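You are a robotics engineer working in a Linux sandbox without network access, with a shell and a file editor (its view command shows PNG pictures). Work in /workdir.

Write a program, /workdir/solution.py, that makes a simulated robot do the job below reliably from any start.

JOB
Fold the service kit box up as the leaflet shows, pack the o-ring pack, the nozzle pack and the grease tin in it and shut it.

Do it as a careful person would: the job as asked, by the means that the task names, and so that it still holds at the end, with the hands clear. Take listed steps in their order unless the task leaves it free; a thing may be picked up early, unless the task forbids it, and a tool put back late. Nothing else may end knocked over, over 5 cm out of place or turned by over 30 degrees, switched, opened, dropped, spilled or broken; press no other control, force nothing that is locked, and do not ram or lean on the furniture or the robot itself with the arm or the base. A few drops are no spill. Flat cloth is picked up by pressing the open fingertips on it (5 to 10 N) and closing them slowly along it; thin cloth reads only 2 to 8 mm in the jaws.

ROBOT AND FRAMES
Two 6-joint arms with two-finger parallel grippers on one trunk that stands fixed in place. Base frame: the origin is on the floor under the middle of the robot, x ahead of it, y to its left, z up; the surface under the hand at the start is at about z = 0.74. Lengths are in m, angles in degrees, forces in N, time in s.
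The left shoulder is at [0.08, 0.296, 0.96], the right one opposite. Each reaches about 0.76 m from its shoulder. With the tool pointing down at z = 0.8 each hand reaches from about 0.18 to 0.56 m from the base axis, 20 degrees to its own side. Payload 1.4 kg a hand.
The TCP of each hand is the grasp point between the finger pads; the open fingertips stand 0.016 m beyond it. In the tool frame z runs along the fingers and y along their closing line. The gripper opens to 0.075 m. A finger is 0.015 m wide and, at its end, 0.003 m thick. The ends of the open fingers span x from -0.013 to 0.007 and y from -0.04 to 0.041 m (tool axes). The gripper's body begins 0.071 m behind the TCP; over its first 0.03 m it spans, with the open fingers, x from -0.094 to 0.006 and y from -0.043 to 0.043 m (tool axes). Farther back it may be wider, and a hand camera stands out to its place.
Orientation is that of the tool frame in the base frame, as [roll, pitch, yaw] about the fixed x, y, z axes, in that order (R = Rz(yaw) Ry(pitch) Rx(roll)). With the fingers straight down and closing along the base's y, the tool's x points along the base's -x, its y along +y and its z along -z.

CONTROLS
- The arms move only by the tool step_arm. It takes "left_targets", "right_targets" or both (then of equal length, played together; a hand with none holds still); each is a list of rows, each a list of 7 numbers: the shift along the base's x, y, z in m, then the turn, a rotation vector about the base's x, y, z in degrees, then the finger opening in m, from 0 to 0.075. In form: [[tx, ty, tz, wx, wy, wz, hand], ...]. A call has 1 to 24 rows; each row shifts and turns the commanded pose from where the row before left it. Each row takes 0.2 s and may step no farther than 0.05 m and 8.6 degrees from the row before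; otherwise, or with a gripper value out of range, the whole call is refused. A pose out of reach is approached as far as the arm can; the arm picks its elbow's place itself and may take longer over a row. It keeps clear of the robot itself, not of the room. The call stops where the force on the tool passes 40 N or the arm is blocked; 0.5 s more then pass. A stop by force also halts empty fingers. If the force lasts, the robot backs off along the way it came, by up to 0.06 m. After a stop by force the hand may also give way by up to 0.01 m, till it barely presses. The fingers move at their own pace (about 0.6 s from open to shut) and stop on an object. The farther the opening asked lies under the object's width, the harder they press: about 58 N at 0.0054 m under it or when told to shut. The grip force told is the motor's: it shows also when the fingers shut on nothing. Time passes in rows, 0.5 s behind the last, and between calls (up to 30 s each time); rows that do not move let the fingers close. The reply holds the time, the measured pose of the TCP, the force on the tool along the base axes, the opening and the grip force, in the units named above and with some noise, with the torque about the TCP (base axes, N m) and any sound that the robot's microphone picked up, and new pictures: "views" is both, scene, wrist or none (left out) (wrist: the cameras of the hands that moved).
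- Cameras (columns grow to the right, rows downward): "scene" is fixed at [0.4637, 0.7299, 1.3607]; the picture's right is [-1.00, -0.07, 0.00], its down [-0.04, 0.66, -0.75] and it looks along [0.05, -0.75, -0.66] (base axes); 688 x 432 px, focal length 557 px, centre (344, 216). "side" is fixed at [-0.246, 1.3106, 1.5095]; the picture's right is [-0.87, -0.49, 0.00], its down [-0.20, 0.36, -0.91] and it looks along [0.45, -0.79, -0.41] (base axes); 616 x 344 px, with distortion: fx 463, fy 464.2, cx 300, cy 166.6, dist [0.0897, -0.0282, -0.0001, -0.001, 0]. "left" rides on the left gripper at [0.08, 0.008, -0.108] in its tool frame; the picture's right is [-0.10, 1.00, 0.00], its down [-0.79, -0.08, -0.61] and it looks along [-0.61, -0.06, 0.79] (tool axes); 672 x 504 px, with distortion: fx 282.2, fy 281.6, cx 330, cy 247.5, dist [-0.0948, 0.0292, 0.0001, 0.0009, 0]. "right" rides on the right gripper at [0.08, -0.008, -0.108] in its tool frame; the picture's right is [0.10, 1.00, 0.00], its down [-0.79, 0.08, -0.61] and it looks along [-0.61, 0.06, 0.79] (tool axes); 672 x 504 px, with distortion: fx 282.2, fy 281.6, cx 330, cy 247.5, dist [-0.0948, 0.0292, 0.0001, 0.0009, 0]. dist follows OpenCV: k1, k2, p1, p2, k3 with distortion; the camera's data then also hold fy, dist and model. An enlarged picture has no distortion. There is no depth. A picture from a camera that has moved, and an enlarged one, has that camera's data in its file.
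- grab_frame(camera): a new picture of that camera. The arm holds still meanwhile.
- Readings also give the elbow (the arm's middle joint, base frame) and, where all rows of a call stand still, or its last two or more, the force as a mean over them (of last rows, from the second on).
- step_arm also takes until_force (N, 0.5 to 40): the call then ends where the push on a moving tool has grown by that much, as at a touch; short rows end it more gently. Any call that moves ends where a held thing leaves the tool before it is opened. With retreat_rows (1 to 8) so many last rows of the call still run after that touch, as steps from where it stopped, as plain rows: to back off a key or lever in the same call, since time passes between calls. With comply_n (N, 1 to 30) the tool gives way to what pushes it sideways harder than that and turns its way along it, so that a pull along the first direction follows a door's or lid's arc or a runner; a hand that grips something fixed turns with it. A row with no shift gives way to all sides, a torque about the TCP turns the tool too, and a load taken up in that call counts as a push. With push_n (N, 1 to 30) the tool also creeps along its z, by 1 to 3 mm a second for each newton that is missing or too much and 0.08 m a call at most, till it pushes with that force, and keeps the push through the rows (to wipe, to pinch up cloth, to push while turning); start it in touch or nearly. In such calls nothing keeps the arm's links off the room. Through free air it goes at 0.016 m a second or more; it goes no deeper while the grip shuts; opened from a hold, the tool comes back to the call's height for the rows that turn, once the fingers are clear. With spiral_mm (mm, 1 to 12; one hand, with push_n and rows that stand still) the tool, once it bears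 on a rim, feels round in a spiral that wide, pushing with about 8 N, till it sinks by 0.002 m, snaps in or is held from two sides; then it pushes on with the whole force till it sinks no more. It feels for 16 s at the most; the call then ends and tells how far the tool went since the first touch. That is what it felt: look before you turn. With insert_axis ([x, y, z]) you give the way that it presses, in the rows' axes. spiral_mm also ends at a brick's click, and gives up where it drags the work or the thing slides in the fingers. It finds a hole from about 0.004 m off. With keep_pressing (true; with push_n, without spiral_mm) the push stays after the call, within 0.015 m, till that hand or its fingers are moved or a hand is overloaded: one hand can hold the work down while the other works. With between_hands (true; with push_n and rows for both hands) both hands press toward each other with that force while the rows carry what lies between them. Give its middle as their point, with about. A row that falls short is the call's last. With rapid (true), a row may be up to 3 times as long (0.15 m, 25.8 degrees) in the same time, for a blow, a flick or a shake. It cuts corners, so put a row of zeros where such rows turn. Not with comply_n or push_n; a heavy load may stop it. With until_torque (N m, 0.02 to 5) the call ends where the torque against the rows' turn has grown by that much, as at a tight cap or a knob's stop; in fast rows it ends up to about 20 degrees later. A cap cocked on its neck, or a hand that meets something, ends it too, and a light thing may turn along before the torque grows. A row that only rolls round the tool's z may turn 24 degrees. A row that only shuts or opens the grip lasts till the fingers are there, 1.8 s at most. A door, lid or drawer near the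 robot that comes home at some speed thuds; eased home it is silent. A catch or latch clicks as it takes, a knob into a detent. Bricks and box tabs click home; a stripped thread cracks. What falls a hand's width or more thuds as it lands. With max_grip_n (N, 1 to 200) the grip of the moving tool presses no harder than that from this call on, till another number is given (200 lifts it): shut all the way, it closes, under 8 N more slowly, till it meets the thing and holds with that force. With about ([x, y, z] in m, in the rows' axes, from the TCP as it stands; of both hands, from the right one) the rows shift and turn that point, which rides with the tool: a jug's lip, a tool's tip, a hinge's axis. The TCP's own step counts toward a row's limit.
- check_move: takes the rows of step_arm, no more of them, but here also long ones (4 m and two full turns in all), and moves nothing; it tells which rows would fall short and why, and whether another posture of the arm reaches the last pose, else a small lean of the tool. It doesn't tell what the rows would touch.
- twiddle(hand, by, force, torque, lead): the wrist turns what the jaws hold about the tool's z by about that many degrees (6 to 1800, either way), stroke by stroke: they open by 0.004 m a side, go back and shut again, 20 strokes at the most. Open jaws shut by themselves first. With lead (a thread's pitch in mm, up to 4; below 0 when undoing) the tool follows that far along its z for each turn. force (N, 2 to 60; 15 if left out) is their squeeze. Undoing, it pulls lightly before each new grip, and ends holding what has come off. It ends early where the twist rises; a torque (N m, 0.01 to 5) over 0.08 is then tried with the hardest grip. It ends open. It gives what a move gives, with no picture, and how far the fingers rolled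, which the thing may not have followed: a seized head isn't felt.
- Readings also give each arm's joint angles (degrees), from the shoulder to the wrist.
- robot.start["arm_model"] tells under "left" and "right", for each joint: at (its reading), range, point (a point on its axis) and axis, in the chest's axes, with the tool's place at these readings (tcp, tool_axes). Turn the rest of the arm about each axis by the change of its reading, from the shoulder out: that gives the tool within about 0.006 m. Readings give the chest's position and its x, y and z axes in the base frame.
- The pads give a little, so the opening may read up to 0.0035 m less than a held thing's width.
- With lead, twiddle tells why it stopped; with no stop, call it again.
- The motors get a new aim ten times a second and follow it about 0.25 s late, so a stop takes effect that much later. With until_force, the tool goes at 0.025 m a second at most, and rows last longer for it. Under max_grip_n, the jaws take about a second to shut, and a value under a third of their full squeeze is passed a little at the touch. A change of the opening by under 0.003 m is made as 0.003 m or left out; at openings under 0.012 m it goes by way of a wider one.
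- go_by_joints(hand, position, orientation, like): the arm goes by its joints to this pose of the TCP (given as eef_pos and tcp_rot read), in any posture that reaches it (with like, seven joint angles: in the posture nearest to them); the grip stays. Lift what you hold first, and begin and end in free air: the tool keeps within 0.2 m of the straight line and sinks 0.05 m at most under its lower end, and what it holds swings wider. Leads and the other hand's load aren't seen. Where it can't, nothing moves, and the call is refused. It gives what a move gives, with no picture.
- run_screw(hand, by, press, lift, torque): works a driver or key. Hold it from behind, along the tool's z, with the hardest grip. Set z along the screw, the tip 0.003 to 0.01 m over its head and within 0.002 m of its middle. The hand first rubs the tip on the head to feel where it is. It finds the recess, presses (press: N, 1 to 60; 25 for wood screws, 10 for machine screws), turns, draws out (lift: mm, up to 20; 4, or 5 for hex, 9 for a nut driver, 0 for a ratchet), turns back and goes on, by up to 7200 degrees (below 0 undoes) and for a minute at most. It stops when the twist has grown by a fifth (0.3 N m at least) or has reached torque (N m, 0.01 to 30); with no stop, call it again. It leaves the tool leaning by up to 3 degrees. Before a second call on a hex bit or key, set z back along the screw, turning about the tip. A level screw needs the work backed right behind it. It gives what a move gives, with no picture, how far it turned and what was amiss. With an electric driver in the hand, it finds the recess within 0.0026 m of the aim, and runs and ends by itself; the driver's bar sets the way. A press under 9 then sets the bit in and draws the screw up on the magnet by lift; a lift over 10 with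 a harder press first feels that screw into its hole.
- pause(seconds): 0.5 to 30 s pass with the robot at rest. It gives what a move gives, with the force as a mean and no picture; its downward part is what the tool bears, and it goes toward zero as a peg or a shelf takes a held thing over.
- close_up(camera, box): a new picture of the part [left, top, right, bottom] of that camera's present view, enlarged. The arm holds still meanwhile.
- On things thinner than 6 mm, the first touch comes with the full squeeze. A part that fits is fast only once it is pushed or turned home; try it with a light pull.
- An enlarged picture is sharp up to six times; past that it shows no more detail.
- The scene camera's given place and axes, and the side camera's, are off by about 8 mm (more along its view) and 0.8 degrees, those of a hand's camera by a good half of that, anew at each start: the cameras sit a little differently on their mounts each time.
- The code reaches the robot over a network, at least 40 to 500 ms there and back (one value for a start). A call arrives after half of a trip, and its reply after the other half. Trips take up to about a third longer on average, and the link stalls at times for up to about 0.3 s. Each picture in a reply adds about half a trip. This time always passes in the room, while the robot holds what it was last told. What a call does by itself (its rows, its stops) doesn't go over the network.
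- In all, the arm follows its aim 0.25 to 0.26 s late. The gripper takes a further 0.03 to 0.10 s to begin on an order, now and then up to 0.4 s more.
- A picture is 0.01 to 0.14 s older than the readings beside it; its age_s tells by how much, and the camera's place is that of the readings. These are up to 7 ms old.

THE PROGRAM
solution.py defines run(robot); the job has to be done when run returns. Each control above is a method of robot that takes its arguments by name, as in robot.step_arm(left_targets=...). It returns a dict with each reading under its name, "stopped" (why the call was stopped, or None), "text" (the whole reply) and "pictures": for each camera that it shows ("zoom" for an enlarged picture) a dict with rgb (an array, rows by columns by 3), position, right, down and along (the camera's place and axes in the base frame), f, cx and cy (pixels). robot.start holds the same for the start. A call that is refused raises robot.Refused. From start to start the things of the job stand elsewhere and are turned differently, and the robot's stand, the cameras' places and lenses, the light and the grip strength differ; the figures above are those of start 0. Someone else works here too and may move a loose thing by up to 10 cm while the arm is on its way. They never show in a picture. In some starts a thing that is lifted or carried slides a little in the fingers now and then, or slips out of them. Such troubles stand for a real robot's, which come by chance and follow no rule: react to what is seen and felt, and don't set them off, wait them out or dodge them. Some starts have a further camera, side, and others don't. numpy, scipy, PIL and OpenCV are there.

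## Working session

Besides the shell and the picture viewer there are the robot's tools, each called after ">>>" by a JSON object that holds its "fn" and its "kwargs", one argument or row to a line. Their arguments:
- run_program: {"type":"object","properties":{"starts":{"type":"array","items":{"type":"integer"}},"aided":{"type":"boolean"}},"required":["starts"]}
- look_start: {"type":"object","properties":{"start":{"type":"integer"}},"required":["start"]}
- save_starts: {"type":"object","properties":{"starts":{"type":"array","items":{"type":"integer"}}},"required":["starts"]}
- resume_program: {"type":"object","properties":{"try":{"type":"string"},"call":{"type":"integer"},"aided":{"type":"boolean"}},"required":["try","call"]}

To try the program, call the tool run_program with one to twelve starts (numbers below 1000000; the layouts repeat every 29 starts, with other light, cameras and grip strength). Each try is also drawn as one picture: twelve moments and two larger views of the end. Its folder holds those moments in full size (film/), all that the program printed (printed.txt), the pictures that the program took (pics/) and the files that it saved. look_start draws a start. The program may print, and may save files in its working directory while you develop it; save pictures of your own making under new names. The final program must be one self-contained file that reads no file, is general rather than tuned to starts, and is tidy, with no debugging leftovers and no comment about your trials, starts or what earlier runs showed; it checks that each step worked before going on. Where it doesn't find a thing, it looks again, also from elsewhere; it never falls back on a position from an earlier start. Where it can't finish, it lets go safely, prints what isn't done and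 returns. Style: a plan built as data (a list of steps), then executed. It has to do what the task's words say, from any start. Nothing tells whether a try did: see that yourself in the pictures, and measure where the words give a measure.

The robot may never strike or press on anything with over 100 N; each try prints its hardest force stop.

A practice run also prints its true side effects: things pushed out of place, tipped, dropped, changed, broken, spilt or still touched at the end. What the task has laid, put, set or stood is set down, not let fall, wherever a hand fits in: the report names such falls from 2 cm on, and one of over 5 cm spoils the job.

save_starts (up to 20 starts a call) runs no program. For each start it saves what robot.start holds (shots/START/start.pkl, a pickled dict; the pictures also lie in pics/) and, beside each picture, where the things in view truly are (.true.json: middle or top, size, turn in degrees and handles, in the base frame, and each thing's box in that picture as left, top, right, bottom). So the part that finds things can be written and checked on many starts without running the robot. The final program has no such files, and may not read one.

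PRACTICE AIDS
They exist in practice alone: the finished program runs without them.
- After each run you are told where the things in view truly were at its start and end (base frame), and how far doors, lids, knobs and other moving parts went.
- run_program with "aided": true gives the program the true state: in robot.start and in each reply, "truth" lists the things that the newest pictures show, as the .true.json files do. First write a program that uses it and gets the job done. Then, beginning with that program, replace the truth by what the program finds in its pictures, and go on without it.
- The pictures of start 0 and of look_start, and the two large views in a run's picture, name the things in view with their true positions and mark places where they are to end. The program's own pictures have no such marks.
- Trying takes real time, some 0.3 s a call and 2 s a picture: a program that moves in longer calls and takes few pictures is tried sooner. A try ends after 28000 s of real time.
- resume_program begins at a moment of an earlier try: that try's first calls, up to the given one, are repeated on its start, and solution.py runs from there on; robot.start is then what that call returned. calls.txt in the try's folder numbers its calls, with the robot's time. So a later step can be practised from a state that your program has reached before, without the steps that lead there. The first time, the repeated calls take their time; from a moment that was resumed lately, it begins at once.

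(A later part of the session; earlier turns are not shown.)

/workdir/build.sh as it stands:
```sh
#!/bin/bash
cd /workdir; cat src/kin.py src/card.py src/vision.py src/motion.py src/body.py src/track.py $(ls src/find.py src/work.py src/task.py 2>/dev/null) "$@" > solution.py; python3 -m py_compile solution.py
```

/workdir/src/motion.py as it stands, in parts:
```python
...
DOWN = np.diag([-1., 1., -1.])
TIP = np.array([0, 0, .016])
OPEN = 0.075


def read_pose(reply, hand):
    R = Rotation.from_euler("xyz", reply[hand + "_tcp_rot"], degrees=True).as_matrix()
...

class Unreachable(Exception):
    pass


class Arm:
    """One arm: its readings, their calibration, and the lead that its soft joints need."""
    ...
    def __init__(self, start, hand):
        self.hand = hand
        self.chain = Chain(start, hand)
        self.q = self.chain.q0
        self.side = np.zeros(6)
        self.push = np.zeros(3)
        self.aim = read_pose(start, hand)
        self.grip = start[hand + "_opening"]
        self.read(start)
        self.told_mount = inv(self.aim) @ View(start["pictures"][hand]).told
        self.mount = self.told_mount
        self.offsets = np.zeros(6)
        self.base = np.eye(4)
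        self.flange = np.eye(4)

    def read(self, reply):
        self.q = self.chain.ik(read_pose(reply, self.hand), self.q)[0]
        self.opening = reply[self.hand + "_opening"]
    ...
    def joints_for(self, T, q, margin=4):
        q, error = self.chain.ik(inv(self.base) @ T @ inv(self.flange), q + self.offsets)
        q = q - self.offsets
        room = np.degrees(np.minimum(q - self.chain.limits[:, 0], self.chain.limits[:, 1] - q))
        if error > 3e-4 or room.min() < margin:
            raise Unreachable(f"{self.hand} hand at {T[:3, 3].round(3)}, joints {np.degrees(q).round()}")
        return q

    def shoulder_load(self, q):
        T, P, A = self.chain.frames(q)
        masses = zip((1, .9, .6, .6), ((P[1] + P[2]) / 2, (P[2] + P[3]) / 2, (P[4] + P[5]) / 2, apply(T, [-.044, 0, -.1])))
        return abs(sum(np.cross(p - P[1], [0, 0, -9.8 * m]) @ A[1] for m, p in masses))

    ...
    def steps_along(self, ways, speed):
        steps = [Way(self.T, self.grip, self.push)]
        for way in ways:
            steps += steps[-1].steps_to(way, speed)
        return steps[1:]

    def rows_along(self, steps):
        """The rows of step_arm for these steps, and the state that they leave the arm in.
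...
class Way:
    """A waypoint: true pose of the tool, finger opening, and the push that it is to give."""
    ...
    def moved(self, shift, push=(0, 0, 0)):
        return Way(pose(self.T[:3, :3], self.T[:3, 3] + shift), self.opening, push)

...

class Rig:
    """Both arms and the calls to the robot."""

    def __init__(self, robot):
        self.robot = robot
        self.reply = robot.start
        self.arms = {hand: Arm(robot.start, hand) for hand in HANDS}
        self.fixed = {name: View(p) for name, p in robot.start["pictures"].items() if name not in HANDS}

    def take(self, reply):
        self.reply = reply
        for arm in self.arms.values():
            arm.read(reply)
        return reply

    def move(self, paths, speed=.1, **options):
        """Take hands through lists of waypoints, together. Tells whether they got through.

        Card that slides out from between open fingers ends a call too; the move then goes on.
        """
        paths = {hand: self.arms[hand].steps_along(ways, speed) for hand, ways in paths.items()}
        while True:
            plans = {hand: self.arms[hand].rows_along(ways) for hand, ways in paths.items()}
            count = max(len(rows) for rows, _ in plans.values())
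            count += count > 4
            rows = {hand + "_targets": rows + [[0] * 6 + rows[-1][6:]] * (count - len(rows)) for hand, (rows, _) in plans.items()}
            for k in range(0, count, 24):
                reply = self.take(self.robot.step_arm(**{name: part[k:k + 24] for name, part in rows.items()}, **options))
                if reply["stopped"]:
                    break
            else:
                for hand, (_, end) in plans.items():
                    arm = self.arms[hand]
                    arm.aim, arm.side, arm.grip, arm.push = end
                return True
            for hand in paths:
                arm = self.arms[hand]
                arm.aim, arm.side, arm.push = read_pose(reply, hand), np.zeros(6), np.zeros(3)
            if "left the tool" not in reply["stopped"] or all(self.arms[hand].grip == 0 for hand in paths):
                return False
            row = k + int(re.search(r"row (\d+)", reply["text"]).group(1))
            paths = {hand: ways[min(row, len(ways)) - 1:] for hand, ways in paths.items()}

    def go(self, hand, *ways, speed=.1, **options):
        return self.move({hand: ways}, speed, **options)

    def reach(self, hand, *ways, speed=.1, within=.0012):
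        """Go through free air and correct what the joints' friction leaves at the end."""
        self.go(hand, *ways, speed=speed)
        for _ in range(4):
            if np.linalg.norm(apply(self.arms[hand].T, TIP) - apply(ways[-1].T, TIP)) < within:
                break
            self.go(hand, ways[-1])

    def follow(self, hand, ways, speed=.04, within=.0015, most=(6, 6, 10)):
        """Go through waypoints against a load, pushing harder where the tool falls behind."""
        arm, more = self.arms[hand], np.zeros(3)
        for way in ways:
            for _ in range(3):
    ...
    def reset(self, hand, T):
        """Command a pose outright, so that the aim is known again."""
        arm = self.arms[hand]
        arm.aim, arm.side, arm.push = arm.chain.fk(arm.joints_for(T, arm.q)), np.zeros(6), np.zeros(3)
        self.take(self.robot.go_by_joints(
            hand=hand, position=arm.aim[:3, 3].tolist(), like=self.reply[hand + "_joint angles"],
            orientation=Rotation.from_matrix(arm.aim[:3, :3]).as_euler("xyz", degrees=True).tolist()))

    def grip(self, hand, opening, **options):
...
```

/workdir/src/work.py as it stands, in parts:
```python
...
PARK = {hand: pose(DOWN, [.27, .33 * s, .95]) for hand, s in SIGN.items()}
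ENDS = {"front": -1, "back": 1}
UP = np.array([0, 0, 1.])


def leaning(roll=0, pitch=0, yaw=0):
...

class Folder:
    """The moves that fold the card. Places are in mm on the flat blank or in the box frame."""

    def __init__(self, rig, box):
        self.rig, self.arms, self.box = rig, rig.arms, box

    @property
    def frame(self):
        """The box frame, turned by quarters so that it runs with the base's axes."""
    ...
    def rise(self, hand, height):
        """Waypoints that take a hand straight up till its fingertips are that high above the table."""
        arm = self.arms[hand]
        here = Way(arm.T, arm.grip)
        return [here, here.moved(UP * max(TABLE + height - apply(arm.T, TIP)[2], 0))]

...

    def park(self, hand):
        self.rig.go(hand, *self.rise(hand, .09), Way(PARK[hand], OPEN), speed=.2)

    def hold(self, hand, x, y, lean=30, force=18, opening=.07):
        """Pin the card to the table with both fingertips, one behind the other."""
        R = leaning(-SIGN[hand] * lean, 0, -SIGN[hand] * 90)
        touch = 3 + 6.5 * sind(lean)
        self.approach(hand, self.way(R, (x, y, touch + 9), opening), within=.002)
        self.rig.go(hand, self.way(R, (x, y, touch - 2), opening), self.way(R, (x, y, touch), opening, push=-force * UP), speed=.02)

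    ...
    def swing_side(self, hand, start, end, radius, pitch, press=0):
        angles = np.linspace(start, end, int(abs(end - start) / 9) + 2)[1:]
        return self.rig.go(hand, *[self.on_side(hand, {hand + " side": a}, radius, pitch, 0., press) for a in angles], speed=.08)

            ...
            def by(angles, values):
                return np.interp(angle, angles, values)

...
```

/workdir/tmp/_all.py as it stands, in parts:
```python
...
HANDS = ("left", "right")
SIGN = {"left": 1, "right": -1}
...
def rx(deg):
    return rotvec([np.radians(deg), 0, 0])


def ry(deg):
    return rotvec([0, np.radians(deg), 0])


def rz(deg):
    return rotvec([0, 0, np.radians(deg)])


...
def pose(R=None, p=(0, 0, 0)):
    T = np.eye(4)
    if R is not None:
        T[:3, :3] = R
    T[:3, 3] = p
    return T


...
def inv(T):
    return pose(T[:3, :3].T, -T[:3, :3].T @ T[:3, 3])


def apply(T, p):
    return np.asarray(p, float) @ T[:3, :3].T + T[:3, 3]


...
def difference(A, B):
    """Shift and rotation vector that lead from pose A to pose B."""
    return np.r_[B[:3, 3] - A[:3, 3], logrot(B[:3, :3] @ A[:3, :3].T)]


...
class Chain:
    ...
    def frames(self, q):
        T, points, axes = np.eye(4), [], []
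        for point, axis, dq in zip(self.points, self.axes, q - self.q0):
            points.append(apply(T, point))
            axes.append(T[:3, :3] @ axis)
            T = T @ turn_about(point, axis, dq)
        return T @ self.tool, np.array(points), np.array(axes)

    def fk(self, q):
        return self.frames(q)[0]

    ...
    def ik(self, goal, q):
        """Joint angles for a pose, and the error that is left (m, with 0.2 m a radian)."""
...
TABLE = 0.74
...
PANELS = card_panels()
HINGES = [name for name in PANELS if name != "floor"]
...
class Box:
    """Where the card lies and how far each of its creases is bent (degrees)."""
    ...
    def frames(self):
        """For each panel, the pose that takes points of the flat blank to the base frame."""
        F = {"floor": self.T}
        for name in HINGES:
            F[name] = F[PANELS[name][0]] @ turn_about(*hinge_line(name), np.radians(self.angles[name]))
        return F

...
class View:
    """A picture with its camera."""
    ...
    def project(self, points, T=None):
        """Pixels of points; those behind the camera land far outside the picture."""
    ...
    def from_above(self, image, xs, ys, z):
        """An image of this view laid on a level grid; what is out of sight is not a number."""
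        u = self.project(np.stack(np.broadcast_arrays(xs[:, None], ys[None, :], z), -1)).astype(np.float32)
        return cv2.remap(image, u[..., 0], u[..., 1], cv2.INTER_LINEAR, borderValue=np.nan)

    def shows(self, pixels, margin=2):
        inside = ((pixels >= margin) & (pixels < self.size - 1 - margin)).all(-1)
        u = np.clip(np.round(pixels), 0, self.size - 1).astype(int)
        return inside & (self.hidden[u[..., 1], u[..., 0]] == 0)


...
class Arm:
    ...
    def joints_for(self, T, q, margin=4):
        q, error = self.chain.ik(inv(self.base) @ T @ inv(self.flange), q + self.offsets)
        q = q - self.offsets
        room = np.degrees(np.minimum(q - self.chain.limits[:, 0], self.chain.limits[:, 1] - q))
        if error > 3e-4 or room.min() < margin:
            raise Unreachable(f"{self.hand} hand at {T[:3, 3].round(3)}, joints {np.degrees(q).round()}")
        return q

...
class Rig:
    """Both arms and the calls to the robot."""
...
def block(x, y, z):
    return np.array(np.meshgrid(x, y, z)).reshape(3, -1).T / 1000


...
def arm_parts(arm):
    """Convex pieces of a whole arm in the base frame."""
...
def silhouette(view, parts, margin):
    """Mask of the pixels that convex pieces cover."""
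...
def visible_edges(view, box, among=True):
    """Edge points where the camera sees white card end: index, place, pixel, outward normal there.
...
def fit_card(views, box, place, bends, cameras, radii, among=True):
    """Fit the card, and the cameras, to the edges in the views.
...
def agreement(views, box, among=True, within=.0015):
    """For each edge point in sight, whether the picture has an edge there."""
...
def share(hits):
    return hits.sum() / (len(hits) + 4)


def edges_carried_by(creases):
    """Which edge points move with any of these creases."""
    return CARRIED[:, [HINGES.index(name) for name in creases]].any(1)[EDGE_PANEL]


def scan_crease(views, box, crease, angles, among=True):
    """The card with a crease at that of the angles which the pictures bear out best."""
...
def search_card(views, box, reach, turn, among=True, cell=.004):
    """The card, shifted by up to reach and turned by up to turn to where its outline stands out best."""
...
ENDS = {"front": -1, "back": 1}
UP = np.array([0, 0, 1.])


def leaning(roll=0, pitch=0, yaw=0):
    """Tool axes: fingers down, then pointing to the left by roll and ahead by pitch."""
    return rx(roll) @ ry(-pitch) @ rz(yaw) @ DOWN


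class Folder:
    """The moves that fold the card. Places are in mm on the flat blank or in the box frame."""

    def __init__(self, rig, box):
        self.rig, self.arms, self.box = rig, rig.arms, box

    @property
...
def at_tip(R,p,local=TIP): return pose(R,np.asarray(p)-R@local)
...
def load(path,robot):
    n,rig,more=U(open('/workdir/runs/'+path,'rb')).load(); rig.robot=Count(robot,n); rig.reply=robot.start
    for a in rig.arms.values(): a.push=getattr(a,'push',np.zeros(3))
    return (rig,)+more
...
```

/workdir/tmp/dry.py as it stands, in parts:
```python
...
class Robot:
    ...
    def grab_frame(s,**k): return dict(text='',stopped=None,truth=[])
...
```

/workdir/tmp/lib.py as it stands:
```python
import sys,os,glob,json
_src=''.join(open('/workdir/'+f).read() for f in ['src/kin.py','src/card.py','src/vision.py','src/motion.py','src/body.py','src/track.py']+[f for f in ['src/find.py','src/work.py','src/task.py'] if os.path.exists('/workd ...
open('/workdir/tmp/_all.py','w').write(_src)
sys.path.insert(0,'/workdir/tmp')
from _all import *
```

```bash
cd /workdir; ls runs/052_start2/pics | head; for f in $(ls runs/052_start2/pics/*zoom*.json | head -2) $(ls runs/010_start2/pics/*zoom*.json | head -2); do echo $f; head -c 700 $f; echo; done; grep -n "def dev_calibrate" -A32 runs/052_start2/solution.py | cut -c1-220; tail -5 runs/052_start2/calls.txt | cut -c1-200
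```

```text
560_scene.json
560_scene.png
567_scene.json
567_scene.png
603_scene.json
603_scene.png
604_zoom.json
604_zoom.png
609_scene.json
609_scene.png
runs/052_start2/pics/604_zoom.json
{"position": [0.3779, 0.6876, 1.3328], "right": [-0.999, -0.0443, 0.0], "down": [-0.0265, 0.5973, -0.8016], "along": [0.0355, -0.8008, -0.5979], "f": 2293.8, "cx": 214.4, "cy": 113.9, "age_s": 0.058}
runs/052_start2/pics/632_zoom.json
{"position": [0.3779, 0.6876, 1.3328], "right": [-0.999, -0.0443, 0.0], "down": [-0.0265, 0.5973, -0.8016], "along": [0.0355, -0.8008, -0.5979], "f": 2293.8, "cx": 214.4, "cy": 113.9, "age_s": 0.061}
runs/010_start2/pics/012_zoom.json
{"position": [0.2648, 0.0127, 0.9096], "right": [0.1761, 0.9843, -0.003], "down": [0.7804, -0.1377, 0.6098], "along": [0.5998, -0.1098, -0.7925], "f": 768.6, "cx": 336.5, "cy": 274.1, "age_s": 0.02}
runs/010_start2/pics/032_zoom.json
{"position": [0.2663, 0.0018, 0.9078], "right": [-0.0186, 0.9998, 0.0019], "down": [0.7939, 0.0136, 0.6079], "along": [0.6078, 0.0128, -0.794], "f": 768.6, "cx": 336.5, "cy": 274.1, "age_s": 0.037}
1152:def dev_calibrate(robot):
1153-    rig=Rig(Count(robot)); box=Box(truth_box(robot.start['truth'])); rig.move({h:[Way(PARK[h])] for h in HANDS},.15)
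1154-    looks={h:[] for h in HANDS}; tips={h:[] for h in HANDS}
1155-    for h,s in zip(HANDS,(1,-1)):
1156-        a=rig.arms[h]
1157-        for p,yaw,tx,ty in (((0,110,70),0,-35,-5),((0,60,90),0,25,-5),((40,30,130),0,0,0),((-25,0,45),0,0,0),((0,60,70),-80,0,-10),((-90,30,60),0,0,-30),((-60,90,80),30,-10,0)):
1158-            T=at_tip(box.T[:3,:3]@rx(s*tx)@ry(ty)@rz(s*yaw)@DOWN,box.at(p[0],s*p[1],p[2]))
1159-            try: rig.go(h,Way(T),speed=.15)
1160-            except Unreachable as e: print(e); continue
1161-            v=View(rig.robot.grab_frame(camera=h)['pictures'][h])
1162-            fit_card([v],box,np.zeros(6),{},[[.015]*3+[.07]*3],[.03,.02,.012,.006,.003,.0015,.001])
1163-            ok=agreement(v,box)[1]
1164-            if ok.mean()>.6: looks[h].append((a.q,a.side,inv(box.T)@v.T))
1165-            if p[2]==45:
1166-                z=View(rig.robot.close_up(camera=h,box=[210,150,450,330])['pictures']['zoom']); f=fingertips_in(z,a.mount,a.opening)
1167-                if f is not None: tips[h].append((z,a.opening,f))
1168-        rig.go(h,Way(PARK[h]),speed=.15)
1169-    box,m=calibrate(rig.arms,looks,tips,box); print('calib',[len(t) for t in tips.values()],m*1000,difference(box.T,truth_box(robot.start['truth']))*1000)
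1170-    return rig,box
1171-def zoom(rig,cam,p,half,view=None):
1172-    v=view or rig.fixed[cam]; u=v.project(p); w=half*v.f[0]/np.linalg.norm(p-v.T[:3,3]); h=w*v.size[1]/v.size[0]
1173-    u=np.clip(u,[w,h],v.size-[w,h])
1174-    return rig.robot.close_up(camera=cam,box=[int(u[0]-w),int(u[1]-h),int(u[0]+w),int(u[1]+h)])
1175-def status(rig,box,tag,r=None):
1176-    out=tag
1177-    for h in HANDS:
1178-        a=rig.arms[h]; p=apply(inv(box.T),apply(a.T,TIP))*1000
1179-        if p[2]<150: out+=f' {h[0]}{p} o{a.opening*1000:.1f} F{box.T[:3,:3].T@a.force}'
1180-    if r is not None and 'truth' in r:
1181-        ang={k:v for k,v in truth_angles(r).items() if abs(v)>.9}; b=[t for t in r['truth'] if t['name']=='service kit box']
1182-        out+=f' {ang}'+(f" box{apply(inv(box.T),b[0]['centre'])*1000} yaw{b[0]['yaw']} tilt{b[0].get('tilt')}" if b else '')
1183-    print(out)
1184-def handzoom(rig,h,p,half=.04):
591 1128.6 s step_arm
592 1128.7 s grab_frame
593 1159.4 s pause
594 1159.5 s grab_frame
595 1159.7 s close_up
```

```bash
cd /workdir/tmp; df -h /workdir | tail -1; cat > p1.py <<'E'
from lib import *
BOARD=block((-150,145),(-450,450),(780,830))
S=[pickle.load(open(f'../shots/{k}/start.pkl','rb')) for k in range(20)]
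print([tuple(np.round(s['pictures']['scene']['position'],2).tolist()) for s in S]); print([('side' in s['pictures'])*1 for s in S])
up={f'{h} {p}':90 for h in HANDS for p in('side','front ear','back ear')}
states={'flat':Box(pose(None,(.38,0,.74))),'sides':Box(pose(None,(.38,0,.74)),{'left side':85,'right side':85}),
 'turned':Box(pose(rz(-90),(.38,.04,.74)),up|{'front wall':15,'wall top':60}),
 'wings':Box(pose(rz(-90),(.39,.13,.74)),up|{'front wall':90,'wall top':90,'inner wall':90,'back wall':35,'left wing':88})}
rig=Rig(type('R',(),dict(start=S[2])))
for x,y,z,roll,pitch in ((.32,.27,.94,18,0),(.27,.27,.94,18,5),(.27,.27,.94,18,12),(.25,.25,.96,15,12),(.27,.22,.96,15,10),(.28,.30,.96,25,10)):
    out=f'{x,y,z,roll,pitch}'
    for h,a in rig.arms.items():
        a.q=a.joints_for(at_tip(leaning(-SIGN[h]*roll,pitch),(x,SIGN[h]*y,z)),a.chain.q0); a.opening=0
    out+=str(np.degrees(rig.arms['left'].q).round())
    parts=sum([arm_parts(a) for a in rig.arms.values()],[])+[BOARD]
    for n,b in states.items():
        out+=f' | {n}'
        for h in HANDS:
            v=View(S[2]['pictures'][h],rig.arms[h].camera); w=copy.copy(v); w.shows=lambda p:np.ones(len(p),bool)
            v.hidden=silhouette(v,parts,4); out+=f' {len(visible_edges(v,b)[0])/len(visible_edges(w,b)[0]):.2f}'
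        r=[]
        for s in S:
            v=View(s['pictures']['scene']); m=len(visible_edges(v,b)[0]); v.hidden=silhouette(v,parts,4); r.append(len(visible_edges(v,b)[0])/m)
        out+=f' s{np.mean(r):.2f}/{min(r):.2f}'
    print(out)
E
python3 p1.py
```

```text
/dev/vda        252G  2.6G   79G   4% /
[(0.46, 0.73, 1.36), (0.27, 0.44, 1.59), (0.38, 0.69, 1.33), (0.31, 0.62, 1.45), (0.28, -0.71, 1.37), (0.86, 0.2, 1.63), (0.55, 0.57, 1.45), (0.03, 1.04, 1.55), (0.23, 0.82, 1.68), (0.28, 0.64, 1.52), (0.6, -0.67, 1.54), (-0.01, 0.92, 1.54), (0.79, -0.6, 1.53), (0.38, 0.54, 1.46), (0.14, 0.61, 1.32), (0.41, -0.82, 1.38), (0.28, 0.83, 1.74), (0.23, -0.71, 1.39), (0.24, 0.88, 1.73), (0.1, 0.7, 1.43)]
[1, 1, 1, 1, 1, 1, 1, 1, 1, 1, 1, 1, 1, 1, 1, 1, 1, 1, 1, 1]
(0.32, 0.27, 0.94, 18, 0)[ -5.   8. 103.  70.  72.  -5.] | flat 0.91 0.91 s0.56/0.19 | sides 0.91 0.91 s0.53/0.17 | turned 1.00 0.95 s0.50/0.05 | wings 0.91 1.00 s0.50/0.06
(0.27, 0.27, 0.94, 18, 5)[ -7.  -8. 118.  66.  72.  -5.] | flat 0.90 0.90 s0.66/0.36 | sides 0.89 0.90 s0.63/0.26 | turned 0.97 0.94 s0.63/0.30 | wings 0.88 1.00 s0.67/0.03
(0.27, 0.27, 0.94, 18, 12)[ -7. -15. 124.  61.  71.  -4.] | flat 0.98 0.98 s0.70/0.40 | sides 0.98 0.98 s0.68/0.32 | turned 1.00 0.96 s0.70/0.30 | wings 0.93 1.00 s0.74/0.21
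(0.25, 0.25, 0.96, 15, 12)[  0. -21. 123.  65.  75.   4.] | flat 0.92 0.92 s0.78/0.54 | sides 0.92 0.92 s0.77/0.50 | turned 0.96 0.96 s0.80/0.51 | wings 0.94 1.00 s0.79/0.49
(0.27, 0.22, 0.96, 15, 10)[  8. -14. 118.  63.  77.  11.] | flat 0.86 0.87 s0.81/0.57 | sides 0.88 0.88 s0.79/0.49 | turned 0.98 0.97 s0.79/0.61 | wings 0.95 1.00 s0.76/0.45
(0.28, 0.3, 0.96, 25, 10)[-19.  -6. 114.  70.  63. -16.] | flat 0.98 0.99 s0.64/0.26 | sides 0.98 0.99 s0.61/0.19 | turned 1.00 0.97 s0.65/0.24 | wings 0.96 1.00 s0.65/0.00
```

```bash
cd /workdir/tmp; python3 - <<'E'
import pickle
s=pickle.load(open('../shots/2/start.pkl','rb'))
for k,v in s.items():
    if k not in('pictures','arm_model','text'): print(k,v)
print({k:v for k,v in s['pictures']['left'].items() if k!='rgb'})
E
cd ..; cat runs/052_start2/printed.txt | cut -c1-250 | head -50; grep -h "call .*\[" runs/02[6-9]*/printed.txt runs/03[0-2]*/printed.txt runs/04[1-9]*/printed.txt runs/05*/printed.txt | cut -c1-260 | sed 's/call [0-9]*//' | sort | uniq -c | sort -rn | head -30
```

```text
stopped None
time_s 0.0
left_eef_pos [0.3266, 0.0766, 0.9529]
left_tcp_rot [180.0, 1.1, 178.9]
left_contact_force [1.3, -0.8, 0.1]
left_ft_torque [0.01, -0.05, 0.0]
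left_opening 0.075
left_grip_force 0.0
left_joint angles [36.1, 24.0, 0.0, 81.4, 73.7, 90.7, 35.0]
left_elbow [0.1631, 0.225, 1.2008]
right_eef_pos [0.3051, -0.129, 0.951]
right_tcp_rot [178.8, -0.1, -179.0]
right_contact_force [-1.0, -0.4, 0.0]
right_ft_torque [-0.01, 0.0, -0.01]
right_opening 0.075
right_grip_force 0.1
right_joint angles [30.2, 13.8, 0.0, 95.7, 70.0, 88.9, 29.2]
right_elbow [0.1321, -0.258, 1.2159]
chest position [0.0001, 0.0, 0.96]
chest axes [[1.0, 0.0004, 0.0], [-0.0004, 1.0, 0.0], [0.0, 0.0, 1.0]]
{'position': array([0.2447, 0.0859, 1.0599]), 'right': array([1.166e-01, 9.932e-01, 5.000e-04]), 'down': array([ 0.7745, -0.0911,  0.626 ]), 'along': array([ 0.6218, -0.0726, -0.7798]), 'f': 282.2, 'cx': 330.0, 'cy': 247.5, 'fy': 281.6, 'dist': array([-0.0948,  0.0292,  0.0001,  0.0009,  0.    ]), 'model': 'radial', 'age_s': 0.024}
look box[357.1   9. ] -90.0 FW=89 WT=83 IW=96 BW=33 T=59 LS=89 LFE=90 LBE=88 LW=88 RS=89 RFE=90 RBE=88 RW=88
grip 0.0439
grip 0.0357
grip 0.0453
look box[357.1  12. ] -89.4 FW=89 WT=83 IW=96 BW=33 T=59 LS=89 LFE=90 LBE=88 LW=88 RS=89 RFE=90 RBE=88 RW=88
checkpoint packed call 536
pin [-2.6 67.  47. ] F[  0.2  -2.8 -14.6] o0.0 WT=83 FW=89 IW=96 RFE=90 LFE=90 RS=89 LS=89 RBE=88 LBE=85 BW=32 T=59 box[ 0.   0.  -0.5] -89 t0
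upright [ -0.2 -69.6 125.1] F[-0.3  0.5 -0.5] o71.5 WT=83 L=6 FW=89 IW=96 RFE=90 LFE=90 BW=87 RW=88 LW=88 T=59 RBE=89 box[ 0.   0.  -0.5] -89 t0
lid20 [ -0.7 -44.1 119.4] F[ 0.5  2.2 -1. ] o71.5 WT=83 L=20 FW=89 IW=96 RFE=90 BW=91 LFE=90 RBE=90 RW=88 LBE=90 LW=88 box[0.  0.  0.5] -89 t0
lid38 [ -1.1 -21.6 109.3] F[ 0.5  1.6 -1.4] o71.5 WT=84 L=38 FW=89 IW=95 RFE=90 BW=91 LFE=90 RW=88 RBE=90 LBE=90 LW=88 box[ 0.   0.  -0.5] -89 t0
lid48 [ -0.4 -12.2  99.7] F[ 0.6 -0.1 -1.2] o71.5 WT=84 L=48 FW=89 IW=95 RFE=90 BW=90 LFE=90 T=59 RBE=90 RW=88 LBE=90 box[ 0.   0.  -0.5] -89 t0
lid58 [ 0.  -3.3 90.3] F[ 0.3  0.1 -1.9] o71.5 WT=84 L=57 FW=89 IW=95 T=59 RFE=90 BW=90 LFE=90 RBE=90 RW=88 LBE=90 box[ 0.   0.  -0.5] -89 t0
pressed [ -1.9 -63.7  48.5] F[  0.6   3.7 -14.5] o70.8 WT=84 L=58 FW=89 IW=95 T=59 BW=91 RFE=90 LFE=90 RBE=90 LBE=90 RW=88 box[ 0.   0.  -0.5] -89 t0
look box[357.1  12. ] -89.4 FW=89 WT=84 IW=95 BW=91 L=58 T=59 LS=89 LFE=90 LBE=90 LW=88 RS=89 RFE=90 RBE=90 RW=88
checkpoint lowered call 565
near [ -1.7  68.9 106.4] F[0.2 0.5 0.6] o0.0 T=59 L=57 BW=91 WT=84 RBE=90 LBE=90 RW=88 FW=89 IW=95 LW=88 RFE=90 box[ 0.   0.  -0.5] -89 t0
tuck71.2 59.7 want[-0.  65.7 93.4] [-1.9 65.7 92.4] F[ 0.6 -1.6 -1. ] o0.0 T=72 L=59 WT=84 BW=91 FW=89 IW=95 RBE=90 LBE=90 RW=88 LW=88 RFE=90 box[ 0.   1.  -0.5] -89 t0
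tuck88 66 want[-0.  63.7 73.2] [ 2.1 62.9 73.7] F[-0.1 -2.  -0.8] o0.0 T=86 L=68 WT=84 FW=89 IW=95 BW=90 LFE=90 RFE=90 RBE=90 LBE=90 RW=88 box[ 0.   1.  -0.5] -89 t0
tuck102 68 want[-0.  58.1 66.1] [-0.9 56.  66.8] F[ 0.3 -3.9 -0.5] o0.0 T=102 WT=84 L=74 IW=95 FW=89 BW=89 RFE=90 LFE=90 RBE=90 LBE=90 RW=88 box[ 0.   1.  -0.5] -89 t0
tuck103 74 want[-0.  59.  52.7] [-1.3 57.2 53.9] F[ 0.6 -5.1 -0.8] o0.0 WT=84 T=102 IW=95 FW=89 L=81 BW=88 RFE=90 LFE=90 RBE=89 LBE=90 RW=88 box[ 0.   1.  -0.5] -89 t0
down [-0.8  6.4 56. ] F[  0.1   3.5 -14.5] o71.3 WT=84 T=91 L=86 IW=95 FW=89 BW=86 LFE=90 RFE=90 RBE=89 LBE=89 RW=88 box[ 0.   0.  -0.5] -89 t0
shut [-0.7 11.3 43. ] F[ 0.2  2.2 -9.4] o71.3 L=92 WT=84 BW=91 FW=89 IW=95 T=88 RBE=93 RFE=90 LBE=93 LFE=90 RW=88 box[ 0.   1.  -0.5] -89 t0
look box[357.1  13. ] -89.4 FW=89 WT=84 IW=95 BW=88 L=58 T=85 LS=89 LFE=90 LBE=90 LW=88 RS=89 RFE=90 RBE=89 RW=88
look box[357.1  13. ] -89.4 FW=89 WT=84 IW=95 BW=88 L=58 T=85 LS=89 LFE=90 LBE=90 LW=88 RS=89 RFE=90 RBE=89 RW=88
     16    ['left hand out of reach, approached as far as the arm can: row 1 (row 1: the arm would meet']
      4    ['stopped in row 2 (left hand): the held thing left the tool; the commanded pose is now the ']
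      2    ['left hand out of reach, approached as far as the arm can: row 2 (row 2: the arm would meet']
      1    ['left hand out of reach, approached as far as the arm can: row 19 (row 19: the arm would me']
      1    ['left hand out of reach, approached as far as the arm can: row 12 (row 12: the arm would me']
      1    ['heard: click, click']
      1    ["stopped in row 1 (left hand): the arm was blocked (arm near the robot's body); the command"]
```

```bash
cd /workdir; cp -r src tmp/src_052; python3 - <<'E'
import re
p='src/motion.py'; s=open(p).read()
s=s.replace('''OPEN = 0.075


def read_pose''','''UP = np.array([0, 0, 1.])
OPEN = 0.075


def leaning(roll=0, pitch=0, yaw=0):
    """Tool axes: fingers down, then pointing to the left by roll and ahead by pitch."""
    return rx(roll) @ ry(-pitch) @ rz(yaw) @ DOWN


def tool_at(R, tips):
    return pose(R, tips - R @ TIP)


def read_pose''')
s=s.replace('''class Unreachable(Exception):
    pass
''','''class Trouble(Exception):
    """A step cannot go on as planned."""
''').replace('raise Unreachable(f"{self.hand} hand at {T[:3, 3].round(3)}, joints {np.degrees(q).round()}")','raise Trouble(f"the {self.hand} hand does not reach {T[:3, 3].round(3)}")')
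s=s.replace('''        self.aim = read_pose(start, hand)
        self.grip''','''        self.aim = read_pose(start, hand)
        self.aim_known = False
        self.grip''')
s=s.replace('''        self.flange = np.eye(4)

    def read''','''        self.flange = np.eye(4)
        self.shoulder = self.chain.points[0]

    def read''')
s=s.replace('''    def shoulder_load''','''    def reaches(self, *poses):
        try:
            for T in poses:
                self.joints_for(T, self.joints_for(tool_at(DOWN, (.35, T[1, 3], .85)), self.chain.q0, -1))
        except Trouble:
            return False
        return True

    def shoulder_load''')
a=s.index('class Rig:'); b=s.index('    def go(self')
s=s[:a]+'''class Rig:
    """Both arms and the calls to the robot."""

    def __init__(self, robot):
        self.robot = robot
        self.reply = robot.start
        self.arms = {hand: Arm(robot.start, hand) for hand in HANDS}
        self.clicks = 0

    def take(self, reply):
        self.reply = reply
        self.clicks += reply["text"].count("click")
        for arm in self.arms.values():
            arm.read(reply)
            if reply["stopped"]:
                arm.aim, arm.side, arm.push = read_pose(reply, arm.hand), np.zeros(6), np.zeros(3)
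            if reply["stopped"] or f"{arm.hand} hand out of reach" in reply["text"]:
                arm.aim_known = False
        return reply

    def move(self, paths, speed=.1, **options):
        """Take hands through lists of waypoints, together.

        Card that slides out from between open fingers ends a call too; the move then goes on.
        """
        pressing = {hand: [Way(arm.T, arm.grip, arm.push)] for hand, arm in self.arms.items()
                    if hand not in paths and arm.push.any()}
        paths = {hand: self.arms[hand].steps_along(ways, speed) for hand, ways in paths.items()}
        while True:
            plans = {hand: self.arms[hand].rows_along(ways) for hand, ways in paths.items()}
            count = max(len(rows) for rows, _ in plans.values())
            count += count > 4
            rows = {hand + "_targets": rows + [[0] * 6 + rows[-1][6:]] * (count - len(rows))
                    for hand, (rows, _) in plans.items()}
            for k in range(0, count, 24):
                reply = self.take(self.robot.step_arm(**{name: part[k:k + 24] for name, part in rows.items()}, **options))
                if reply["stopped"]:
                    break
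            else:
                for hand, (_, end) in plans.items():
                    arm = self.arms[hand]
                    arm.aim, arm.side, arm.grip, arm.push = end
                return
            if "left the tool" not in reply["stopped"] or all(self.arms[hand].grip == 0 for hand in paths):
                raise Trouble(reply["stopped"])
            if pressing:
                self.move(pressing)
            row = k + int(re.search(r"row (\\d+)", reply["text"]).group(1))
            paths = {hand: ways[min(row, len(ways)) - 1:] for hand, ways in paths.items()}

'''+s[b:]
s=s.replace('''        return self.move({hand: ways}, speed, **options)''','''        self.move({hand: ways}, speed, **options)''')
s=s.replace('''        arm.aim, arm.side, arm.push = arm.chain.fk(arm.joints_for(T, arm.q)), np.zeros(6), np.zeros(3)
        self.take(self.robot.go_by_joints(
            hand=hand, position=arm.aim[:3, 3].tolist(), like=self.reply[hand + "_joint angles"],
            orientation=Rotation.from_matrix(arm.aim[:3, :3]).as_euler("xyz", degrees=True).tolist()))
''','''        aim = arm.chain.fk(arm.joints_for(T, arm.q))
        reply = self.robot.go_by_joints(
            hand=hand, position=aim[:3, 3].tolist(), like=self.reply[hand + "_joint angles"],
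            orientation=Rotation.from_matrix(aim[:3, :3]).as_euler("xyz", degrees=True).tolist())
        arm.aim, arm.side, arm.push, arm.aim_known = aim, np.zeros(6), np.zeros(3), True
        self.take(reply)
''')
open(p,'w').write(s)
E
grep -n "reset" -r exp/*.py | head; grep -rn "go_by_joints" runs/*/calls.txt | head -3; grep -n "points\[" src/*.py
```

```text
runs/047_start2/calls.txt:431:431 826.1 s go_by_joints
runs/047_start2/calls.txt:433:433 832.1 s go_by_joints
runs/048_start2/calls.txt:431:431 826.1 s go_by_joints
src/card.py:12:    return [(x, -y) for x, y in points[::-1]]
src/motion.py:54:        self.shoulder = self.chain.points[0]
src/track.py:250:    shoulder = {hand: arm.chain.points[1] for hand, arm in arms.items()}
```

```bash
cd /workdir; cat > src/find.py <<'E'


# ---------------------------------------------------------------- looking

BOARD = block((-150, 145), (-450, 450), (780, 830))
PARK = {hand: tool_at(leaning(-16 * s, 10), np.array([.28, .24 * s, .955])) for hand, s in SIGN.items()}
TABLE_TOP = block(np.arange(340, 640, 15), np.arange(-400, 250, 15), TABLE * 1000)
CAMERAS = ("scene", *HANDS)


def ramp(x, zero, one):
    return np.clip((x - zero) / (one - zero), 0, 1)


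# Colours are judged by the logarithms of red, green and blue over those of the table.

def dark_blue(r, g, b):
    return np.minimum(ramp(b - r, .3, .6), ramp(r, .15, -.2))


def yellow(r, g, b):
    return ramp(g - b, .1, .45)


def red(r, g, b):
    return ramp(r - g, .15, .45)


class Thing:
    """A thing to pack: its size, its colour, its place in the box, and where it was last seen."""

    def __init__(self, name, size, colour, berth):
        self.name, self.size, self.colour, self.berth = name, np.divide(size, 1000), colour, berth
        self.round = size[0] == size[1]
        self.T = None

    def outside(self, points):
        """How far points, given in the thing's own frame, lie outside its outline."""
        if self.round:
            return np.linalg.norm(points[..., :2], axis=-1) - self.size[0] / 2
        return (np.abs(points[..., :2]) - self.size[:2] / 2).max(-1)

    def corners(self, margin=0):
        x, y, z = self.size * 1000
        return apply(self.T, block((-x / 2 - margin, x / 2 + margin), (-y / 2 - margin, y / 2 + margin), (0, z)))

    def find(self, views, centre, reach):
        """Look for the thing within reach of a point, standing at its level. Tells whether it is there."""
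        tints = [self.colour(*view.tints).astype(np.float32) for view in views]
        for tint, view in zip(tints, views):
            tint[view.hidden > 0] = np.nan
        yaws = np.arange(0, 180, 10)
        for cell in (.003, .001):
            n, m = int(reach / cell), int(.06 / cell)
            grid = np.arange(-n - m, n + m + 1) * cell
            maps = np.array([np.minimum(*[view.from_above(tint, centre[0] + grid, centre[1] + grid, centre[2] + z)
                                          for z in (0, self.size[2])]) for view, tint in zip(views, tints)])
            seen = np.nansum(maps, 0) / np.maximum(np.isfinite(maps).sum(0), 1)
            around = np.stack(np.broadcast_arrays(grid[n:-n, None], grid[None, n:-n], 0), -1)
            matches = []
            for yaw in [0] if self.round else yaws:
                d = self.outside(around @ rz(yaw)) / cell
                inside = np.clip(.5 - d, 0, 1)
                ring = np.clip(.5 + .008 / cell - d, 0, 1) - inside
                matches.append(cv2.filter2D(seen, -1, inside / inside.sum() - ring / ring.sum())[m:-m, m:-m])
            a, i, j = np.unravel_index(np.argmax(matches), np.shape(matches))
            centre, reach, yaw = centre + np.array([i - n, j - n, 0]) * cell, .006, yaws[a]
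            yaws = yaw + np.arange(-9, 10, 1.5)
        self.match = np.max(matches)
        if self.match > .42:
            self.T = pose(rz(yaw), centre)
        return self.match > .42


class Eyes:
    """The scene camera and the hands' cameras, with what their given poses are off by."""

    def __init__(self, rig):
        self.rig = rig
        self.whole = {camera: View(rig.robot.start["pictures"][camera]) for camera in CAMERAS}
        self.corrections = dict.fromkeys(CAMERAS, np.eye(4))
        self.table = {}

    def given_pose(self, camera):
        return self.rig.arms[camera].camera if camera in HANDS else self.whole[camera].told

    def pose_of(self, camera):
        """The corrections of a hand's camera hold for its parking pose."""
        away = camera in HANDS and np.linalg.norm(difference(self.rig.arms[camera].T, PARK[camera])) > .04
        return self.given_pose(camera) if away else self.corrections[camera] @ self.given_pose(camera)

    def take(self, camera, points=None):
        """A new picture, enlarged to these points, with the robot masked."""
        if points is None:
            picture = self.rig.robot.grab_frame(camera=camera)["pictures"][camera]
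        else:
            whole = self.whole[camera]
            u = np.clip(whole.project(points, self.pose_of(camera)), 0, whole.size)
            half = whole.size / 2 * np.clip((np.ptp(u, axis=0) / whole.size).max(), 1 / 6, 1)
            middle = np.clip((u.min(0) + u.max(0)) / 2, half, whole.size - half)
            part = np.r_[middle - half, middle + half].round().astype(int).tolist()
            picture = self.rig.robot.close_up(camera=camera, box=part)["pictures"]["zoom"]
        view = View(picture)
        if camera in HANDS:
            arm = self.rig.arms[camera]
            arm.q = arm.chain.ik(view.told @ inv(arm.told_mount), arm.q)[0]
        view.T = self.pose_of(camera)
        parts = [BOARD, *[part for arm in self.rig.arms.values() for part in arm_parts(arm)]]
        view.hidden = silhouette(view, parts, int(view.f[0] * (.025 if camera in HANDS else .012)))
        view.tints = self.tints(camera, view)
        return view

    def tints(self, camera, view):
        light = np.log(cv2.GaussianBlur(view.rgb.astype(np.float32), (0, 0), .8) + 8)
        u = view.project(TABLE_TOP)
        x, y = u[view.shows(u)].astype(int).T
        brown = light[y, x][light[y, x, 0] - light[y, x, 2] > .4]
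        if len(brown) > 30 or camera not in self.table:
            self.table[camera] = np.median(brown if len(brown) else light.reshape(-1, 3), 0)
        return np.moveaxis(light - self.table[camera], -1, 0)

    def aligned(self, camera, box, slack):
        """A new picture with its camera fitted to the flat blank, or None if it shows too little of that."""
        view = self.take(camera, None if camera in HANDS else extent(box, slack + .02))
        if slack > .02:
            view.T = box.T @ inv(search_card([view], box, slack, 12).T) @ view.T
        turn = .06 if camera in HANDS else .015
        fit_card([view], box, np.zeros(6), {}, [[.015] * 3 + [turn] * 3], [.016, .012, .008, .005, .003, .002, .0012])
        hits = agreement([view], box)
        return view if share(hits) > .7 and hits.sum() > 70 else None

    def register(self, box):
        """Make all cameras agree on the flat blank, the hands being parked."""
        for camera in CAMERAS:
            view = self.aligned(camera, box, .05)
            if view:
                self.corrections[camera] = view.T @ inv(self.given_pose(camera))


def outline_points(box):
    return np.vstack([apply(F, np.c_[PANELS[name][3], np.zeros(len(PANELS[name][3]))] / 1000)
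                      for name, F in box.frames().items()])


def extent(box, margin):
    """Points that bound the card, with a margin round it."""
    return (outline_points(box)[:, None] + block((-1000, 1000), (-1000, 1000), (0, 1000)) * margin).reshape(-1, 3)


def follow_card(views, box, creases):
    """The card as the views show it, given how it was and the ranges of the creases that were worked on."""
    place, cameras = [.01, .01, 0, 0, 0, .05], [[.0006] * 3 + [.002] * 3] * len(views)
    starts = [view.T for view in views]

    def fit(box, bends, radii, among=True):
        for view, T in zip(views, starts):
            view.T = T
        return fit_card(views, box, place, bends, cameras, radii, among)

    steady = ~edges_carried_by(creases)
    loose = dict.fromkeys(HINGES, 3)
    results = []
    for reach, turn in ((0, 0), (.04, 10), (.14, 40)):
        found = search_card(views, box, reach, turn, steady) if reach else box
        found = fit(found, loose, [.008, .005, .003, .002], steady)
        for crease, (low, high) in creases.items():
            found = scan_crease(views, found, crease, np.arange(low, high + 1, 3), ~edges_carried_by(
                [later for later in list(creases)[list(creases).index(crease) + 1:] if later.endswith(("ear", "wing", "tuck"))]))
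        found = fit(found, loose | dict.fromkeys(creases, 8), [.004, .003, .002, .0015])
        results.append((share(agreement(views, found)), found))
        if results[-1][0] > .75:
            break
    return max(results, key=lambda result: result[0])
E
python3 - <<'E'
import re
p='src/work.py'; s=open(p).read()
a=s.index('PARK = '); b=s.index('class Folder')
s=s[:a]+'ENDS = {"front": -1, "back": 1}\n\n\n'+s[b:]
s=re.sub(r" *self\.say\(.*\n","",s)
a=s.index('    def park('); b=s.index('    def hold(')
s=s[:a]+'''    def park(self, *hands):
        """Take hands up and aside to where their cameras see the box, with the fingers shut."""
        hands = [hand for hand in hands if np.linalg.norm(difference(self.arms[hand].T, PARK[hand])) > .02]
        if hands:
            over = {hand: self.rise(hand, .11) for hand in hands}
            self.rig.move({hand: [*over[hand], Way(PARK[hand], 0.)] for hand in hands}, .2)
        for hand in hands:
            if not self.arms[hand].aim_known:
                self.rig.reset(hand, Way(PARK[hand]).moved(np.array([.01, 0, -.015])).T)
                self.rig.go(hand, Way(PARK[hand], 0.))

'''+s[b:]
s=s.replace("        return self.rig.go(hand, *[self.on_side","        self.rig.go(hand, *[self.on_side")
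open(p,'w').write(s)
E
sed -i 's/        self.aim_known = False\n        self.grip/X/' src/motion.py; grep -n "aim_known" src/motion.py
```

```text
46:        self.aim_known = False
172:                arm.aim_known = False
235:        arm.aim, arm.side, arm.push, arm.aim_known = aim, np.zeros(6), np.zeros(3), True
```

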